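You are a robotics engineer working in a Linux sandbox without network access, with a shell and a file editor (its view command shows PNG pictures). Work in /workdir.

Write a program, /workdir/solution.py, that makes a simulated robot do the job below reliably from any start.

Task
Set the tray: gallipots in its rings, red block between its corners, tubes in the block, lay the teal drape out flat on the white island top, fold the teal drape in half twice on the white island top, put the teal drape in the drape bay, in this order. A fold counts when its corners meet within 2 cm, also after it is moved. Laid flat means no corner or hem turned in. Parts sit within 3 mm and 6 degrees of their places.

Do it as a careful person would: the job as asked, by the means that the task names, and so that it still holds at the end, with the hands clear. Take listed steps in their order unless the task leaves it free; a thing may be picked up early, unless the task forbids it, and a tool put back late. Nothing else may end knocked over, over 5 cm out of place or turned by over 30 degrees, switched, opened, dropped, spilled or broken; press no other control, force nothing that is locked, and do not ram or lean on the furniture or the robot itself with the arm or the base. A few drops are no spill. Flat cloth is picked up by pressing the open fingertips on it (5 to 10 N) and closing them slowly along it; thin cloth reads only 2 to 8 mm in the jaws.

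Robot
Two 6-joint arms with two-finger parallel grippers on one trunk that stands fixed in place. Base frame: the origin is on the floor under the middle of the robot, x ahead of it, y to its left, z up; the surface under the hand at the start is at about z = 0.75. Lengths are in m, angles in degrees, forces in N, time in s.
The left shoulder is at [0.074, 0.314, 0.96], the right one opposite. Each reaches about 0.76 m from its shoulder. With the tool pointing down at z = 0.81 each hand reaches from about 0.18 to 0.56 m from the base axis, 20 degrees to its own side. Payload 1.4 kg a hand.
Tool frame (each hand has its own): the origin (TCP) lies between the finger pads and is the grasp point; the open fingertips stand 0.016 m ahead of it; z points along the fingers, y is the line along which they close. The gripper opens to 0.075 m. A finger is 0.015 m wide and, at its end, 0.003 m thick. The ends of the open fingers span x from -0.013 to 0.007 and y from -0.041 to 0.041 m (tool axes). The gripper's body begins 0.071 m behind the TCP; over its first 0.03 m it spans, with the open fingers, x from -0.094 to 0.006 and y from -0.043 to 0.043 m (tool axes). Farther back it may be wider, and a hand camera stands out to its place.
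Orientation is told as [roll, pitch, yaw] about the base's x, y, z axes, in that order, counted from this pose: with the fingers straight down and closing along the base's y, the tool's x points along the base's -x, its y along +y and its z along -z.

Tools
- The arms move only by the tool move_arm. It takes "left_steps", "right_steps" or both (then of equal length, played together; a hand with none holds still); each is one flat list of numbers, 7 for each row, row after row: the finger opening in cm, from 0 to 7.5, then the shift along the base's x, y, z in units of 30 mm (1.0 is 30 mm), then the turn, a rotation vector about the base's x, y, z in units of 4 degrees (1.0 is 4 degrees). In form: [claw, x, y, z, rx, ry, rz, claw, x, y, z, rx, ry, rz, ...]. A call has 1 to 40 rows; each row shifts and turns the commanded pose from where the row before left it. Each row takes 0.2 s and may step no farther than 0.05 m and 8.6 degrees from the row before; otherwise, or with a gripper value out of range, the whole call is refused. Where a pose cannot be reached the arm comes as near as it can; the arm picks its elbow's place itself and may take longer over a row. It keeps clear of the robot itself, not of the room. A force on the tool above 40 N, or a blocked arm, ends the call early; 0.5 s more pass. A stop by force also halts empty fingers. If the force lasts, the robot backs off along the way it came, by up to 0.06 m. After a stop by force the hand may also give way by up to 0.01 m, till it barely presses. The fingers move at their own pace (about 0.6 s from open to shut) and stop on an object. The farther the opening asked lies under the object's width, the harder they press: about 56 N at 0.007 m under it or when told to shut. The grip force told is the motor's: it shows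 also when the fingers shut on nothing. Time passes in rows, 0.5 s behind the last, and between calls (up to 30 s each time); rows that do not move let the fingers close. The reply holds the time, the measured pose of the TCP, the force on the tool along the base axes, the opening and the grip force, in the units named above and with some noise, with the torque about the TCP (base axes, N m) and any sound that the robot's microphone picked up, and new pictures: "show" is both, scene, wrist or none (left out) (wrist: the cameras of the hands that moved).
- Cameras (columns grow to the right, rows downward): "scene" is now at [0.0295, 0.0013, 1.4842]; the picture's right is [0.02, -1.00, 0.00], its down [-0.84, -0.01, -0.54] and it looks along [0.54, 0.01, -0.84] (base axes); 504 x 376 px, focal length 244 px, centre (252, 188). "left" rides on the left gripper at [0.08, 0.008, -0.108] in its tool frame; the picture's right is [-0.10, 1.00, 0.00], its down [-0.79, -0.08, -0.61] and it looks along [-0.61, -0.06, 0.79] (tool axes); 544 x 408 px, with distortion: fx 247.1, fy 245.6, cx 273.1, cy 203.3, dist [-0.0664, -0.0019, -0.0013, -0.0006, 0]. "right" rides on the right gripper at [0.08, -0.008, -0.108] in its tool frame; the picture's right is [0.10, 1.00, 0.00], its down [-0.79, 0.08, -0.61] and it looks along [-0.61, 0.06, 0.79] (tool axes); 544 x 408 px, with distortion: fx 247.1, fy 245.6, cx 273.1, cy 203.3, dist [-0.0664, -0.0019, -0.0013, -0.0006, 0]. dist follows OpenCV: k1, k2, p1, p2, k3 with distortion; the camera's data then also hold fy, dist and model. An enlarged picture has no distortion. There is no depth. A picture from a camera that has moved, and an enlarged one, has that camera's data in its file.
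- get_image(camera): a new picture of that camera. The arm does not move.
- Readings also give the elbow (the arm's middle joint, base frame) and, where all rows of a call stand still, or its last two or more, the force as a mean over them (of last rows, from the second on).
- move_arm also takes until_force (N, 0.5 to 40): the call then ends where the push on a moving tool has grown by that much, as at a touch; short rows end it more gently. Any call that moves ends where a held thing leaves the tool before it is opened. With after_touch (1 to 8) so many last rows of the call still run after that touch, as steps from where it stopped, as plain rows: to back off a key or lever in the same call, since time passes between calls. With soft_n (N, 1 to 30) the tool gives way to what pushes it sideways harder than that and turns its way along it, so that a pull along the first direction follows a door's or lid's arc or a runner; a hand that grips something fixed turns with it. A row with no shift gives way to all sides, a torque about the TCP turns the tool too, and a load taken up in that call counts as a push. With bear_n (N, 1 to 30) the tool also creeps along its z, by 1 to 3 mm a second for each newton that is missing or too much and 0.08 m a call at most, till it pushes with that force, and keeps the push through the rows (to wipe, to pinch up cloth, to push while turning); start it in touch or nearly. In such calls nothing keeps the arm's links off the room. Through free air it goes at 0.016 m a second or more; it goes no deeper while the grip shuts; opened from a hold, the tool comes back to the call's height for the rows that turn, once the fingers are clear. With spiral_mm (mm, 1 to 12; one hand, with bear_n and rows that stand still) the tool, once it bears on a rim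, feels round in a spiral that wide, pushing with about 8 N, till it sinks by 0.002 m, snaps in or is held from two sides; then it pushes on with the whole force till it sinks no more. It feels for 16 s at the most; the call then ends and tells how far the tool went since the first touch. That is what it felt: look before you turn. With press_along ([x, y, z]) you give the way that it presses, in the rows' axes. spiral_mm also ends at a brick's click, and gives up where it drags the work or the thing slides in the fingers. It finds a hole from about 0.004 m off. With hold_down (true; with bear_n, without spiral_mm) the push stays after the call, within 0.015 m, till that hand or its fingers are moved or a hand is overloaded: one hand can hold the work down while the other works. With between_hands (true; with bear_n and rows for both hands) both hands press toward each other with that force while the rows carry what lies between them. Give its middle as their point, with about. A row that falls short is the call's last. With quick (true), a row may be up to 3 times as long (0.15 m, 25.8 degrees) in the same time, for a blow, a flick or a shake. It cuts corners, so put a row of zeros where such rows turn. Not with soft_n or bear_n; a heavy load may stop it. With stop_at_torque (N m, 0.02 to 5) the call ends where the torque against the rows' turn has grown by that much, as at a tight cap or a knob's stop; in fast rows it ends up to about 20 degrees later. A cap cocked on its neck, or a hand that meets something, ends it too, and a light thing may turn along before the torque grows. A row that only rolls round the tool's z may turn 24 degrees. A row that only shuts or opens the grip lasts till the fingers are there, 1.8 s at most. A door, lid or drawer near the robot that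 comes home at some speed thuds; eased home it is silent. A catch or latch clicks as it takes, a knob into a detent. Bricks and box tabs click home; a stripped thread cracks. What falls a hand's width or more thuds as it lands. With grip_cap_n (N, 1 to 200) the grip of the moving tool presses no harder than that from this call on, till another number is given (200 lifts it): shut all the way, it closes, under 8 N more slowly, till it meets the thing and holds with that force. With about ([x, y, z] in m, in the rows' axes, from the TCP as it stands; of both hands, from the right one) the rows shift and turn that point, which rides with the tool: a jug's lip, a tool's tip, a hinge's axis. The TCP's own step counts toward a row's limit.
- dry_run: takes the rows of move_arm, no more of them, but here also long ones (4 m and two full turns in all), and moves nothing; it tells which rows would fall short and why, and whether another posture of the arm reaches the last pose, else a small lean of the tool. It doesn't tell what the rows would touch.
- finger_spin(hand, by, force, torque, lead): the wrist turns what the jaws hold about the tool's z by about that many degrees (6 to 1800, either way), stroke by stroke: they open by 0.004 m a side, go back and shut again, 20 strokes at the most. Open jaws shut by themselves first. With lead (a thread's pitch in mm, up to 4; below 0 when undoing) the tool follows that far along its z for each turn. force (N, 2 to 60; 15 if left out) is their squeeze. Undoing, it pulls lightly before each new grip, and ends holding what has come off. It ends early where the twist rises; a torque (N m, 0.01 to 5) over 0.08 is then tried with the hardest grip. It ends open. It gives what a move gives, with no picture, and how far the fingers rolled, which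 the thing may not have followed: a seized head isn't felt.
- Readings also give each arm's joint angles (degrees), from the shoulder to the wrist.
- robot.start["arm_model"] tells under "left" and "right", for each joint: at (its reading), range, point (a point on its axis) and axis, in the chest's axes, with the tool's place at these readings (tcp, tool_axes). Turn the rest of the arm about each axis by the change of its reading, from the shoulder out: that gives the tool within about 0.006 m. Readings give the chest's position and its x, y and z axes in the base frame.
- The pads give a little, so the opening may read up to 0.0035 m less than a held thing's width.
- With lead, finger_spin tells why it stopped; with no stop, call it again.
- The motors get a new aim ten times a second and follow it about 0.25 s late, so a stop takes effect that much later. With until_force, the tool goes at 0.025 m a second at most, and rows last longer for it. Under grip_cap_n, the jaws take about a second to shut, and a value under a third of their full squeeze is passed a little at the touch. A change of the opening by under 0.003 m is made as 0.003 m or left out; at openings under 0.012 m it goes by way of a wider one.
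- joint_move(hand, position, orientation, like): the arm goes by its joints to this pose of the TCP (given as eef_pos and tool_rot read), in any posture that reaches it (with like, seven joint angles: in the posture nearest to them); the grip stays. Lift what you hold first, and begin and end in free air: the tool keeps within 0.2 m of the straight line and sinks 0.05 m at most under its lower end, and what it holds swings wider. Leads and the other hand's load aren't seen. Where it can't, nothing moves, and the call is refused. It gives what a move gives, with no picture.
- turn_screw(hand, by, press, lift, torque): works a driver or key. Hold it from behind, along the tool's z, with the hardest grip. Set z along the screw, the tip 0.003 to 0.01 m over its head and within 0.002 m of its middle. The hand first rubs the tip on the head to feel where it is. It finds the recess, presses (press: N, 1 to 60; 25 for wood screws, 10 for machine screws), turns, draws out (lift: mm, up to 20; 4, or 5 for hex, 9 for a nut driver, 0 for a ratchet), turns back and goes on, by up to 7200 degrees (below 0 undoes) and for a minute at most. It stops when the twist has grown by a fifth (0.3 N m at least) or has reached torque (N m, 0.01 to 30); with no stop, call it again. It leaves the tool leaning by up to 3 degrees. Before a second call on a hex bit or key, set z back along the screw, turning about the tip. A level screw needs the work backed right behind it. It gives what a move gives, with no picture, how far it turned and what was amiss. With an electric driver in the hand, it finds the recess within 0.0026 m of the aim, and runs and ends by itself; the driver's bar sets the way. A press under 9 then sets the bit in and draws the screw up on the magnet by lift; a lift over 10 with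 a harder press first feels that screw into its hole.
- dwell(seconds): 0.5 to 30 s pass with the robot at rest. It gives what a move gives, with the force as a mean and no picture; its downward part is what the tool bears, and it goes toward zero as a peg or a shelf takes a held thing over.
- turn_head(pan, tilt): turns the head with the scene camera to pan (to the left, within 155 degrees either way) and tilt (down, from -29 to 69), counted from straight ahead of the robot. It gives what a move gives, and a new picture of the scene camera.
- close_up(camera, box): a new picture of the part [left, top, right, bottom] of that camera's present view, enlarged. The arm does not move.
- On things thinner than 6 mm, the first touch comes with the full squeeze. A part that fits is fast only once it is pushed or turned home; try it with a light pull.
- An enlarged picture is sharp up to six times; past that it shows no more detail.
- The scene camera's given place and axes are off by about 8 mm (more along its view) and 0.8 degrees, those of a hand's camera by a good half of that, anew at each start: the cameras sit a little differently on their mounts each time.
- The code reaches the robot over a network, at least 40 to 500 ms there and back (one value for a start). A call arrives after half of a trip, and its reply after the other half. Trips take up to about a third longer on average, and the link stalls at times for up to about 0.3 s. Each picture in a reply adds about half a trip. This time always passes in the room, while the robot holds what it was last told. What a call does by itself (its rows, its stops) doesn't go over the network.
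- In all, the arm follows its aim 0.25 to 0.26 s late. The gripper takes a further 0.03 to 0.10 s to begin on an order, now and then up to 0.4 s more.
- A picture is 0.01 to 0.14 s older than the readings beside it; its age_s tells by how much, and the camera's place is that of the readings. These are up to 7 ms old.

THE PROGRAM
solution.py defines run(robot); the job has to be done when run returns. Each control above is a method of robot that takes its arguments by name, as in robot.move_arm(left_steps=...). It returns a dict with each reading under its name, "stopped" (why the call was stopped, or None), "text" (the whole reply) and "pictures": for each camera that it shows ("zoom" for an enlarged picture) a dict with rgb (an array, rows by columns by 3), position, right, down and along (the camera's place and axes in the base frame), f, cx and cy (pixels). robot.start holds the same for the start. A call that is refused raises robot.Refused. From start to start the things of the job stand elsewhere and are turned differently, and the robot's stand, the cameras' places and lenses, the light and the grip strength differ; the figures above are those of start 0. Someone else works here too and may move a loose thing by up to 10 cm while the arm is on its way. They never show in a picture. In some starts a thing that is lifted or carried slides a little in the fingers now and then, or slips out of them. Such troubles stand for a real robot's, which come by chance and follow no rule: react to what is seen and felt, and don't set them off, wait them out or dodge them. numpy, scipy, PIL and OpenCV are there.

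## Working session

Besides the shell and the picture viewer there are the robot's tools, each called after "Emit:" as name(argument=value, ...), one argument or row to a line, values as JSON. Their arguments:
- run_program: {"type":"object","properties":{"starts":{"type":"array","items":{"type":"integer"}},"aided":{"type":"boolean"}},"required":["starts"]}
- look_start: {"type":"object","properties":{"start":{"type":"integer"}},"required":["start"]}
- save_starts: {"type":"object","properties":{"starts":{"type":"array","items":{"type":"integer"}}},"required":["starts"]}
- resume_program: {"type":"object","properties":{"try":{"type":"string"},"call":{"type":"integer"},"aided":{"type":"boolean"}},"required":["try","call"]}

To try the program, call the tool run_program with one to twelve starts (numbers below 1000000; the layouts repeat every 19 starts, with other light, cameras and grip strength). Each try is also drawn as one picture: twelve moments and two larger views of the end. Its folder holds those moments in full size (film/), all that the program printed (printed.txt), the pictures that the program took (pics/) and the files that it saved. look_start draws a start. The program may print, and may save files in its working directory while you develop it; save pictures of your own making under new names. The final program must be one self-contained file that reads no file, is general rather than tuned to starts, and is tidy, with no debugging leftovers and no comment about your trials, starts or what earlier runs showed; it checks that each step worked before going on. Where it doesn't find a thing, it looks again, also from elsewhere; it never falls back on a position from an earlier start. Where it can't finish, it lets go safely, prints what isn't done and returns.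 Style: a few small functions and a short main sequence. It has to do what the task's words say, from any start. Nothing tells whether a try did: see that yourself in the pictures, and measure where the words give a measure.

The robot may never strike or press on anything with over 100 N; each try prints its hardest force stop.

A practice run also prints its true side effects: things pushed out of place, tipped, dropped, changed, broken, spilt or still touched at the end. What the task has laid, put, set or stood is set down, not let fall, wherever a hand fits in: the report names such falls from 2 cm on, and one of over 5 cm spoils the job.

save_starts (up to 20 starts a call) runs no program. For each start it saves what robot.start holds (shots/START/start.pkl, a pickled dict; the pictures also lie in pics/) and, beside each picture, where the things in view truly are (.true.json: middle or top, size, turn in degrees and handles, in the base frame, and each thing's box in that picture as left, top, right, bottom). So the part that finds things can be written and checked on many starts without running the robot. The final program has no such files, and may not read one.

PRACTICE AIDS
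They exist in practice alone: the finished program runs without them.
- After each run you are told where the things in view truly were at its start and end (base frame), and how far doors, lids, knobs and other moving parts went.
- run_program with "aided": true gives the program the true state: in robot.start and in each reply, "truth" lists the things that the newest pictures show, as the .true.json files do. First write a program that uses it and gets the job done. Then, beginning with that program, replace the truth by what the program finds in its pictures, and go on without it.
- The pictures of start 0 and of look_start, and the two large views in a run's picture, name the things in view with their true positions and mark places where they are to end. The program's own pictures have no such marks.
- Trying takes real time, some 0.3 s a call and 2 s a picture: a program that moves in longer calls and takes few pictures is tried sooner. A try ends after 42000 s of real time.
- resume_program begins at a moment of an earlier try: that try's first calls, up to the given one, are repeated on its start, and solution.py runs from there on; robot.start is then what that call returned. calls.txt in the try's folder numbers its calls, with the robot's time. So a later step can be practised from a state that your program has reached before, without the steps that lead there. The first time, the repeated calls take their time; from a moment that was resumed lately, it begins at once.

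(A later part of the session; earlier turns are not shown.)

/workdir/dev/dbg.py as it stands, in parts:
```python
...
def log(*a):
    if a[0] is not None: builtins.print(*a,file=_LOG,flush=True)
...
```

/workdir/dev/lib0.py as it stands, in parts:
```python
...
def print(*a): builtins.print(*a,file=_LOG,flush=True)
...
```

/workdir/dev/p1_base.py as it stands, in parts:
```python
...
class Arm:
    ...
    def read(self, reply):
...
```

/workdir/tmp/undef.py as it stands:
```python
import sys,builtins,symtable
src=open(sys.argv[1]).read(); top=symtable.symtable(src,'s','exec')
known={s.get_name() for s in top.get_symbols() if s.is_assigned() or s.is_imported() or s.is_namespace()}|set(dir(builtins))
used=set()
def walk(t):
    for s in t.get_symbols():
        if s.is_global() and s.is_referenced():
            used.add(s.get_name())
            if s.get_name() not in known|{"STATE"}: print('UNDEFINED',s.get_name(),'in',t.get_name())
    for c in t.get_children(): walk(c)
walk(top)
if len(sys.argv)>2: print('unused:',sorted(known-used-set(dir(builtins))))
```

```bash
cd /workdir && cat > tmp/t32.py <<'EOF'
# first spread of each start: hang and outcome
import re,glob,sys
for r in sys.argv[1:]:
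  for d in sorted(glob.glob(f'runs/{r}_*')):
    T=open(d+'/log.txt').read().split('DUMP lay_flat')[0]
    sc=re.findall(r'NOTE scoop (\w)\w+ ([0-9.]+) taken ([0-9.]+) reach ([-0-9.]+)',T)
    if not sc or 'NOTE size' not in T: continue
    h=re.search(r'key hang (.*)',T); sz=re.findall(r'NOTE size (.*)',T)
    print(d[5:].replace('start',''),T.count('dwell'),len(sz),re.sub(r'[. ]+',' ',sz[0]),h and h[1].replace(', ',','),[(s[1][3:],s[2][3:]) for s in sc[:2]])
EOF
python3 tmp/t32.py 10? 11? 127 131 132 > tmp/o.txt; wc -l tmp/o.txt; awk '$3>1' tmp/o.txt; grep -E "^131" tmp/o.txt
```

```text
116 tmp/o.txt
100_38 1 2 [ -1 2 -0 -31 ] 31 [428,426] C [24,15,44] D [2,18,61] [('022', '348'), ('021', '325')]
100_43 4 12 [-13 -33 1 4 ] 14 [426,421] C [41,7,49] D [1,11,60] [('022', '327'), ('023', '322')]
101_65 4 12 [-22 -19 0 8 ] 18 [421,422] C [22,-2,41] D [-20,0,38] [('026', '348'), ('026', '33')]
104_75 4 4 [-3 -3 4 7 ] 10 [427,422] C [20,-11,46] D [2,3,44] [('022', '376'), ('022', '329')]
131_123 2 4 [ 1 2 3 -33 ] 26 [420,419] C [16,-17,50] D [-8,-10,37] [('027', '385'), ('024', '356')]
132_130 4 10 [ -0 1 -2 -29 ] 37 None [('022', '379'), ('022', '354')]
131_110 1 1 [ 1 -0 1 -8 ] 9 [421,419] C [30,7,39] D [22,12,43] [('022', '358'), ('022', '373')]
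131_114 1 1 [-3 0 -0 4 ] 10 [416,418] C [37,-13,51] D [-11,-10,36] [('022', '392'), ('022', '364')]
131_116 1 1 [1 1 3 4 ] 11 [420,419] C [14,-4,52] D [-2,4,53] [('02', '375'), ('024', '364')]
131_117 1 1 [-0 -0 2 4 ] 10 [410,418] C [26,-19,50] D [3,-10,36] [('024', '38'), ('024', '361')]
131_119 1 1 [1 2 3 5 ] 10 [418,421] C [-7,-7,54] D [-1,-2,49] [('021', '366'), ('024', '374')]
131_120 1 1 [-1 2 1 7 ] 11 [415,415] C [32,8,35] D [2,11,44] [('022', '377'), ('028', '383')]
131_121 1 1 [-1 -2 0 6 ] 10 [416,415] C [40,-10,48] D [2,-8,34] [('026', '383'), ('026', '368')]
131_122 1 1 [0 1 1 4 ] 11 [422,419] C [42,3,50] D [3,8,54] [('022', '392'), ('024', '366')]
131_123 2 4 [ 1 2 3 -33 ] 26 [420,419] C [16,-17,50] D [-8,-10,37] [('027', '385'), ('024', '356')]
131_124 1 1 [ 1 -1 1 3 ] 10 [424,413] C [41,2,46] D [8,4,41] [('023', '392'), ('025', '371')]
131_125 1 1 [-1 1 -0 5 ] 11 [420,422] C [40,-2,54] D [22,1,50] [('022', '37'), ('025', '38')]
131_82 1 1 [2 2 3 6 ] 11 [413,419] C [43,-5,50] D [12,-5,40] [('022', '366'), ('025', '368')]
```

```bash
cd /workdir && cat f.sh b.sh r.sh && wc -l dev/p*.py && cat dev/p1_base.py
```

```text
#!/bin/bash
# final build: parts without the development hooks
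cd /workdir; python3 - <<'PY'
import re,glob
s=''.join(open(f).read() for f in sorted(glob.glob('dev/p[0-9]_*.py')))
s=re.sub(r'^ *log\(.*\n','',s,flags=re.M)
s=re.sub(r"\bV\('\w+', ((?:[^()]|\([^()]*\))*)\)",r'\1',s)
s=re.sub(r'\n{4,}','\n\n\n',s)
open('solution.py','w').write(s)
PY
python3 -m py_compile solution.py && python3 tmp/undef.py solution.py x; wc solution.py
#!/bin/bash
# development build: parts + debug hooks + experiment
cd /workdir; cat dev/p[0-9]_*.py dev/dbg.py "$@" > solution.py; python3 -m py_compile solution.py && python3 tmp/undef.py solution.py && date
#!/bin/bash
# resume build: r.sh 065_2:fold1,065_0:46 files...
cd /workdir; python3 - "$1" <<'PY'
import sys,base64,pickle,re,glob,numpy as np
L=[]
for item in sys.argv[1].split(','):
    r,d=item.split(':'); r=r.replace('_','_start')
    if d.isdigit():
        v=pickle.load(open(f'runs/{r}/view_{int(d):03d}.pkl','rb')); casts={}
        for f in sorted(glob.glob(f'runs/{r}/view_*.pkl')):
            w=pickle.load(open(f,'rb')); casts[w['side'] or 'scene']=w['cast']
            if len(casts)==3: break
        o=v['state'][0]['obstacles']; x=o[72,:3]-o[0,:3]; x/=np.linalg.norm(x); T=np.eye(4); T[:3,:3]=np.c_[x,np.cross([0,0,1],x),[0,0,1]]; T[:3,3]=o[0,:3]-T[:3,:3]@[-0.057,0.13,0.010]
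        st=dict(arms=v['state'],head=v['head'],casts=casts,n=int(d),tray=T)
    else: st=pickle.load(open(f'runs/{r}/{d}.pkl','rb'))
    st['name']=d; st['run']=r
    m=re.search(rf"^{st['n']} ([0-9.]+)",open(f'runs/{r}/calls.txt').read(),re.M); st['time']=float(m.group(1)) if m else 0
    L.append(base64.b64encode(pickle.dumps(st))); print(r,d,'call',st['n'],st['time'])
open('tmp/state.py','w').write(f'STATE={L!r}\n')
PY
shift; ./b.sh tmp/state.py "$@"
  457 dev/p1_base.py
  251 dev/p2_calib.py
  460 dev/p3_parts.py
  115 dev/p4_drape_sight.py
  594 dev/p5_drape.py
   48 dev/p6_main.py
 1925 total
"""Sets the transfer tray, then spreads the teal drape, folds it twice and lays it in its bay."""
import cv2
import numpy as np
from scipy.optimize import least_squares
from scipy.spatial.transform import Rotation

TOP = 0.75                     # height of the island top
FLOOR = TOP + 0.004            # height of the tray's floor
UP = np.array([0.0, 0.0, 1.0])
FINGERS_DOWN = np.diag([-1.0, 1.0, -1.0])
OPEN = 0.075


class Failed(Exception):
    """A step did not work, and trying again has not helped."""


class Slipped(Failed):
    """A thing has left its place or the fingers; the step can begin again."""


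# ---------------------------------------------------------------- geometry

def turn(vector):
    return cv2.Rodrigues(np.asarray(vector, float))[0]


def turn_between(a, b):
    return Rotation.from_matrix(b[:3, :3] @ a[:3, :3].T).as_rotvec()


def frame(origin, axes=np.eye(3)):
    pose = np.eye(4)
    pose[:3, :3], pose[:3, 3] = axes, origin
    return pose


def shifted(pose, shift, spin=(0, 0, 0)):
    """The pose moved, and turned about its own origin, in base axes."""
    return frame(pose[:3, 3] + shift, turn(spin) @ pose[:3, :3])


def gap(a, b):
    return np.r_[b[:3, 3] - a[:3, 3], turn_between(a, b)]


def placed(pose, points):
    return np.asarray(points, float) @ pose[:3, :3].T + pose[:3, 3]


def level(xy, z):
    return np.array([xy[0], xy[1], z])


def unit(vector):
    return vector / np.linalg.norm(vector, axis=-1, keepdims=True)


def heading(vector):
    return np.degrees(np.arctan2(vector[1], vector[0]))


def toward(yaw):
    return np.array([np.cos(np.radians(yaw)), np.sin(np.radians(yaw)), 0.0])


def wrapped(angle, period=360):
    return (angle + period / 2) % period - period / 2


def hand_pose(point, yaw, lean=0.0):
    """Tool pose with a level closing line, the fingers leaning towards yaw."""
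    return frame(point, turn(UP * np.radians(yaw)) @ turn([0, -np.radians(lean), 0]) @ FINGERS_DOWN)


class View:
    """A picture with its camera: `told` is the camera's pose as read, `pose` the corrected one."""

    def __init__(self, picture, correct, cast):
        axes = np.stack([picture["right"], picture["down"], picture["along"]], axis=1)
        self.told = frame(picture["position"], Rotation.from_matrix(axes).as_matrix())
        self.correct = correct
        self.refresh()
        self.lens = np.array([[picture["f"], 0, picture["cx"] - 0.5],
                              [0, picture.get("fy", picture["f"]), picture["cy"] - 0.5], [0, 0, 1]])
        self.dist = np.array(picture.get("dist", np.zeros(5)), float)
        self.rgb = (picture["rgb"] / cast).astype(np.float32)
        self.size = np.array(self.rgb.shape[1::-1])

    def refresh(self):
        self.pose = self.correct(self.told)

    @property
    def origin(self):
        return self.pose[:3, 3]

    def project(self, points):
        local = placed(np.linalg.inv(self.pose), points)
        flat = local[..., :2] / np.maximum(local[..., 2:], 1e-3)
        x, y = np.moveaxis(np.clip(flat, -1.6, 1.6), -1, 0)
        k1, k2, p1, p2, k3 = self.dist
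        r2 = x * x + y * y
        k = 1 + r2 * (k1 + r2 * (k2 + r2 * k3))
        bent = [x * k + 2 * p1 * x * y + p2 * (r2 + 2 * x * x), y * k + 2 * p2 * x * y + p1 * (r2 + 2 * y * y)]
        return np.stack(bent, axis=-1) * self.lens.diagonal()[:2] + self.lens[:2, 2]

    def local_rays(self, pixels):
        pixels = np.asarray(pixels, float).reshape(-1, 1, 2)
        if not len(pixels):
            return np.zeros((0, 3))
        flat = cv2.undistortPointsIter(pixels, self.lens, self.dist, None, None, (3, 20, 1e-6))[:, 0]
        return np.c_[flat, np.ones(len(flat))]

    def rays(self, pixels):
        return self.local_rays(pixels) @ self.pose[:3, :3].T

    def on_level(self, pixels, z):
        return meet_level(self.origin, self.rays(pixels), z)

    def shows(self, pixels, margin=3):
        return np.all((pixels > margin) & (pixels < self.size - 1 - margin), axis=-1)

    def sample(self, image, points):
        return sample(image, self.project(points))


def meet_level(origin, rays, z):
    return origin + rays * ((z - origin[2]) / np.minimum(rays[:, 2], -1e-6))[:, None]


def sample(image, pixels):
    """Image values at fractional pixels, which come as rows by columns by 2."""
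    pixels = pixels.astype(np.float32)
    return cv2.remap(image, pixels[..., 0], pixels[..., 1], cv2.INTER_LINEAR, borderMode=cv2.BORDER_REPLICATE)


def colour_cast(rgb):
    """A camera's colour cast, judged from the lighter ones of the pixels that are nearly grey."""
    some = rgb[::4, ::4].reshape(-1, 3).astype(float)
    some = some[(some.max(1) < 250) & (some.min(1) > 0.55 * some.max(1)) & (some.min(1) > 50)]
    if len(some) < 200:
        return np.ones(3)
    some = some[some[:, 0] >= np.median(some[:, 0])]
    return np.median(some / some.mean(1, keepdims=True), axis=0)


# ---------------------------------------------------------------- arms

JOINTS = [0, 1, 3, 4, 5, 6]                                    # the third reading is no joint
FRICTION = np.radians([0.2, 0.55, 0.45, 0.45, 0.4, 0.35])      # how far a moving joint trails its aim
STIFFNESS = np.array([80.0, 80, 80, 20, 10, 10])               # N m / rad
SAG = 0.00015                                                  # m / N by which the arm bends unread
ELBOW_BENT = np.radians(27)
STAND = np.array([0.176, 0.44, 0.858])                          # the arms keep out of this box round the robot
HAND_BALLS = np.array([[0.08, 0, -0.108, 0.026], [0.03, 0, -0.14, 0.015],          # camera and its rod
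                       [-0.044, 0.018, -0.112, 0.046], [-0.044, -0.018, -0.112, 0.046],
                       [-0.01, 0.042, -0.09, 0.018], [-0.01, -0.042, -0.09, 0.018], [-0.03, 0, -0.06, 0.035],
                       [-0.08, 0.03, -0.066, 0.018], [-0.08, 0, -0.066, 0.018], [-0.08, -0.03, -0.066, 0.018]])
LINK_RADII = (0.06, 0.045, 0.04, 0.04)
NO_BALLS = np.zeros((0, 4))


class Arm:
    """Kinematics of one arm, with the errors of its joint readings and of its camera's mount."""

    def __init__(self, side, start):
        model, chest = start["arm_model"][side], np.array(start["chest position"])
        self.side = side
        self.zero = np.radians(model["at"])[JOINTS]
        self.limits = np.radians(model["range"])[JOINTS] + np.radians([4, -4])
        self.limits[2, 0] = ELBOW_BENT
        self.points = np.array(model["point"])[JOINTS] + chest
        self.axes = unit(np.array(model["axis"])[JOINTS])
        self.tool = frame(model["tcp"] + chest, Rotation.from_matrix(np.transpose(model["tool_axes"])).as_matrix())
        self.offsets, self.mount = np.zeros(6), np.zeros(6)
        self.lead = np.array([-FRICTION, FRICTION])   # aim minus angle, turning down and up
        self.way = np.zeros(6)
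        self.obstacles = NO_BALLS
        self.read(start)
        self.aim, self.opening = self.angles, OPEN

    def read(self, reply):
        axes = Rotation.from_euler("xyz", reply[self.side + "_tool_rot"], degrees=True).as_matrix()
        told = frame(reply[self.side + "_eef_pos"], axes @ FINGERS_DOWN)
        self.angles = np.radians(reply[self.side + "_joint angles"])[JOINTS]
        pose, jacobian = self.forward(self.angles)
        weight = np.array([1, 1, 1, 0.1, 0.1, 0.1])
        self.angles = self.angles + damped_solve(jacobian * weight[:, None], gap(pose, told) * weight, 0.05)
        self.told = told
        self.width = reply[self.side + "_width"]
        self.force = np.array(reply[self.side + "_contact_force"])

    def chain(self, angles):
        """The joints' points and axes, and the tool's pose, at these joint angles."""
        chain, points, axes = np.eye(4), [], []
        for point, axis, angle in zip(self.points, self.axes, angles - self.zero):
            points.append(placed(chain, point))
            axes.append(chain[:3, :3] @ axis)
            spin = turn(axis * angle)
            chain = chain @ frame(point - spin @ point, spin)
        return np.array(points), np.array(axes), chain @ self.tool

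    def forward(self, angles):
        """Tool pose and Jacobian at these joint angles."""
        points, axes, pose = self.chain(angles)
        return pose, np.vstack([np.cross(axes, pose[:3, 3] - points).T, axes.T])

    def hull(self, angles):
        """Balls, as x, y, z and radius, that cover the hand and then the arm."""
        points, _, pose = self.chain(angles)
        links = [np.c_[np.linspace(a, b, 7), np.full(7, radius)]
                 for a, b, radius in zip(points[1:], points[2:], LINK_RADII)]
        return np.vstack([np.c_[placed(pose, HAND_BALLS[:, :3]), HAND_BALLS[:, 3]], *links])

    def solve(self, pose, angles=None):
        """Joint readings that put the tool at this true pose, and whether they reach it."""
        if angles is None:
            swing = np.radians(self.bearing(pose[:3, 3])) * self.axes[0, 2]
            angles = np.r_[swing, np.radians([25, 95, 50, 90, 0])]
        weight, miss = np.array([1, 1, 1, 0.2, 0.2, 0.2]), 0
        for _ in range(30):
            now, jacobian = self.forward(angles + self.offsets)
            error = gap(now, pose) * weight
            if np.linalg.norm(error) < 5e-5 or abs(miss - np.linalg.norm(error)) < 0.01 * miss:
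                break
            miss = np.linalg.norm(error)
            step = damped_solve(jacobian * weight[:, None], error, 0.01)
            angles = np.clip(angles + step * min(1, 0.4 / np.abs(step).max()), *self.limits.T)
        return angles, np.linalg.norm(error) < 1e-3

    def strain(self, pose, other=NO_BALLS, force=0):
        """How awkward a pose is: infinite where it is out of reach or the hand has no room."""
        angles, found = self.solve(pose)
        if not found or np.any(np.abs(angles[:, None] - self.limits) < 0.05) or self.room(angles, force) < 0:
            return np.inf
        crowding = max(0, 0.045 - ball_gap(self.hull(angles + self.offsets), other))
        return max(0, 50 - np.degrees(angles[2])) + 3000 * crowding

    def reaches(self, *poses):
        return all(self.strain(pose) < np.inf for pose in poses)

    def room(self, angles, force=0):
        """The hand's distance from the robot's stand, from the island and from what stands on it."""
        aim = angles + self.yielding(angles, -UP * force) if force else angles
        told, true = self.hull(aim)[:len(HAND_BALLS)], self.hull(angles + self.offsets)
        stand = (np.abs(told[:, :3]) - told[:, 3:] - STAND).max(1).min()
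        return min(stand, (true[:, 2] - true[:, 3]).min() - TOP - 0.006, ball_gap(true, self.obstacles))

    def yielding(self, angles, push):
        """How far the joints' aims have to lie beyond their angles for the tool to push so."""
        return self.forward(angles)[1][:3].T @ push / STIFFNESS

    def bearing(self, point):
        return heading(point - self.points[0])

    def true_tool(self, angles, told, offsets):
        return self.forward(angles + offsets)[0] @ np.linalg.inv(self.forward(angles)[0]) @ told

    @property
    def pose(self):
        return self.true_tool(self.angles, self.told, self.offsets)

    @property
    def point(self):
        return self.pose[:3, 3]

    def correct_by(self, shift):
        """Takes it that the tool truly lies shifted by so much from where it was thought to be."""
        self.offsets = self.offsets + damped_solve(self.forward(self.angles)[1], np.r_[shift, 0, 0, 0], 0.02)

    def camera_correction(self):
        """A function from the camera's told pose to its true one, for the present posture."""
        angles, told = self.angles, self.told

        def correct(camera, errors=None):
            errors = np.r_[self.offsets, self.mount] if errors is None else errors
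            on_tool = shifted(np.linalg.inv(told) @ camera, errors[6:9], errors[9:])
            return self.true_tool(angles, told, errors[:6]) @ on_tool
        return correct

    def aims(self, poses, push):
        """Joint aims that follow the poses, leading friction and pushing with the given force."""
        angles, aims = self.angles, []
        for pose in poses:
            before, angles = angles, self.solve(pose, angles)[0]
            if np.linalg.norm(self.forward(angles + self.offsets)[0][:3, 3] - pose[:3, 3]) > 0.01:
                raise Failed(f"a place is out of the {self.side} arm's reach")
            self.way = np.clip(self.way + (angles - before) / np.radians(0.06), -1, 1)
            lead = (self.lead[0] * (1 - self.way) + self.lead[1] * (1 + self.way)) / 2
            aims.append(angles + lead + self.yielding(angles, push))
        self.goal = angles
        return aims

    def learn_lead(self):
        self.aim = self.angles + np.clip(self.aim - self.angles, -0.035, 0.035)
        short = np.clip(self.goal - self.angles, -0.01, 0.01) * 0.6
        self.lead += np.outer([1, 0], short * (self.way < -0.5)) + np.outer([0, 1], short * (self.way > 0.5))
        self.lead = np.clip(self.lead, np.array([-3 * FRICTION, -FRICTION]), np.array([FRICTION, 3 * FRICTION]))

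    def row(self, aim, opening):
        step = gap(self.forward(self.aim)[0], self.forward(aim)[0])
        self.aim = aim
        return [opening * 100, *(step[:3] / 0.03), *(np.degrees(step[3:]) / 4)]


def ball_gap(some, others):
    gaps = np.linalg.norm(some[:, None, :3] - others[:, :3], axis=2) - some[:, 3:] - others[:, 3]
    return gaps.min(initial=1.0)


def damped_solve(matrix, wanted, damping):
    return matrix.T @ np.linalg.solve(matrix @ matrix.T + damping ** 2 * np.eye(len(wanted)), wanted)


def steps_needed(a, b, shift, degrees):
    step = gap(a, b)
    return max(1, int(np.ceil(max(np.linalg.norm(step[:3]) / shift, np.degrees(np.linalg.norm(step[3:])) / degrees))))


class Rig:
    """The robot: moves its arms along true poses and takes pictures with corrected cameras."""

    def __init__(self, robot):
        self.robot = robot
        self.left, self.right = self.arms = [Arm(side, robot.start) for side in ("left", "right")]
        self.head_errors = np.zeros(6)
        self.casts = {camera: colour_cast(picture["rgb"]) for camera, picture in robot.start["pictures"].items()}
        self.scene = self.view(robot.start["pictures"]["scene"])
        self.eyes = {arm: (self.view(robot.start["pictures"][arm.side], arm), arm.pose) for arm in self.arms}

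    def other(self, arm):
        return self.right if arm is self.left else self.left

    def hull_beside(self, arm):
        other = self.other(arm)
        return other.hull(other.angles + other.offsets)

    def view(self, picture, arm=None):
        if arm:
            return View(picture, arm.camera_correction(), self.casts[arm.side])
        return View(picture, self.correct_head, self.casts["scene"])

    def correct_head(self, camera, errors=None):
        errors = self.head_errors if errors is None else errors
        return camera @ frame(errors[:3], turn(errors[3:]))

    def call(self, tool, **arguments):
        reply = getattr(self.robot, tool)(**arguments)
        for arm in self.arms:
            if arm.side + "_eef_pos" in reply:
                arm.read(reply)
        return reply

    def look(self, arm=None):
        """A whole picture from this arm's camera, or from the head's."""
        camera = arm.side if arm else "scene"
        view = self.view(self.call("get_image", camera=camera)["pictures"][camera], arm)
        if not arm:
            self.scene = view
        return view

    def zoom(self, points, arm=None):
        """A picture from this arm's camera, or from the head's, enlarged to hold these points."""
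        whole = self.scene
        if arm:
            whole, hand = self.eyes[arm]
            points = placed(hand @ np.linalg.inv(arm.pose), points)
        pixels, size = whole.project(points), whole.size
        half = size / 2 * np.clip((np.ptp(pixels, axis=0) / size).max(), 1 / 6, 1)
        middle = np.clip((pixels.min(0) + pixels.max(0)) / 2, half, size - half)
        box = [int(round(edge)) for edge in (*(middle - half), *(middle + half))]
        return self.view(self.call("close_up", camera=arm.side if arm else "scene", box=box)["pictures"]["zoom"], arm)

    def play(self, aims, openings=None, **options):
        """Sends the arms through joint aims; returns why they were stopped, or None."""
        if self.clearance(aims) < 0.008:
            raise Failed("the arms would get in each other's way")
        rows, longest = {arm: [] for arm in aims}, (0.14, 24) if options.get("quick") else (0.047, 8)
        for index in range(len(next(iter(aims.values())))):
            ends = {arm: (arm.aim, aims[arm][index]) for arm in aims}
            parts = max(steps_needed(arm.forward(a)[0], arm.forward(b)[0], *longest) for arm, (a, b) in ends.items())
            for arm, (a, b) in ends.items():
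                opening = openings[arm][index] if openings else arm.opening
                rows[arm] += [arm.row(a + (b - a) * (part + 1) / parts, opening) for part in range(parts)]
                arm.opening = opening
        for first in range(0, len(next(iter(rows.values()))), 40):
            steps = {arm.side + "_steps": np.ravel(rows[arm][first:first + 40]).tolist() for arm in aims}
            reply = self.call("move_arm", **steps, **options)
            halted = [arm for arm in aims if reply["stopped"] or f"{arm.side} hand out of reach" in reply["text"]]
            for arm in halted:
                arm.aim, arm.way = arm.angles, np.zeros(6)
            if halted:
                return reply["stopped"] or "out of reach"
        return None

    def clearance(self, aims):
        """How near the arms come to each other on their way through these joint aims."""
        count = len(next(iter(aims.values())))
        hulls = [[arm.hull(angles + arm.offsets) for angles in aims.get(arm, [arm.angles] * count)] for arm in self.arms]
        return min(map(ball_gap, *hulls))

    def move(self, paths, speed=0.18, push=(0, 0, 0), learn=True, **options):
        """Takes each arm in straight lines through its poses, all in step."""
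        last, poses = {arm: arm.pose for arm in paths}, {arm: [] for arm in paths}
        for index in range(len(next(iter(paths.values())))):
            count = max(steps_needed(last[arm], paths[arm][index], speed * 0.2, 7.5) for arm in paths)
            for arm in paths:
                step = gap(last[arm], paths[arm][index])
                poses[arm] += [shifted(last[arm], step[:3] * part, step[3:] * part)
                               for part in np.arange(1, count + 1) / count]
                last[arm] = paths[arm][index]
        stopped = self.play({arm: arm.aims(poses[arm], np.array(push)) for arm in paths}, **options)
        if learn and not stopped and not np.any(push):
            for arm in paths:
                arm.learn_lead()
        return stopped

    def travel(self, goals, **options):
        """Swings each arm through the free air to its pose, round its own base and evenly in height."""
        if not all(arm.solve(pose)[1] for arm, pose in goals.items()):
            raise Failed("a place is out of reach")
        ends = {arm: (arm.angles, arm.solve(pose)[0]) for arm, pose in goals.items()}
        count = max(max(steps_needed(arm.pose, goals[arm], 0.033, 5.5), int(np.abs(b - a).max() / 0.11))
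                    for arm, (a, b) in ends.items())
        paths = {arm: [arm.forward(angles + arm.offsets)[0] for angles in np.linspace(a, b, count + 1)[1:]]
                 for arm, (a, b) in ends.items()}
        for arm, path in paths.items():
            for pose, z in zip(path, np.linspace(arm.point[2], path[-1][2, 3], count + 1)[1:]):
                pose[2, 3] = z
        return self.move(paths, speed=0.23, **options)

    def settle(self, poses, within=0.001, tries=4):
        """Repeats a move until friction leaves the tools no farther off than that."""
        for _ in range(tries):
            off = {arm: [pose] for arm, pose in poses.items() if np.linalg.norm(pose[:3, 3] - arm.point) > within}
            if not off or self.move(off):
                break

    def press(self, arm, pose, force):
        """Presses on a surface that is expected at this pose; returns how much lower it was felt."""
        self.move({arm: [shifted(pose, UP * 0.012)]}, speed=0.1)
        stages = [(0.009, 0), (0.006, 0), (0.003, 0), (0, 0), (0, 1 / 3), (0, 2 / 3), (0, 1)]
        self.play({arm: [arm.aims([shifted(pose, UP * z)], -UP * force * part)[0] for z, part in stages]})
        lower = pose[2, 3] - arm.point[2] - force * SAG
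        arm.correct_by(UP * lower)
        return lower

    def feel_top(self, arm, pose, force):
        """Presses till the surface is felt where it is expected."""
        for _ in range(3):
            if abs(self.press(arm, pose, force)) < 0.004:
                return

    def grip(self, arms, opening, steps=1, **options):
        openings = {arm: np.linspace(arm.opening, opening, steps + 1)[1:] for arm in arms}
        return self.play({arm: [arm.aim] * steps for arm in arms}, openings, **options)
```

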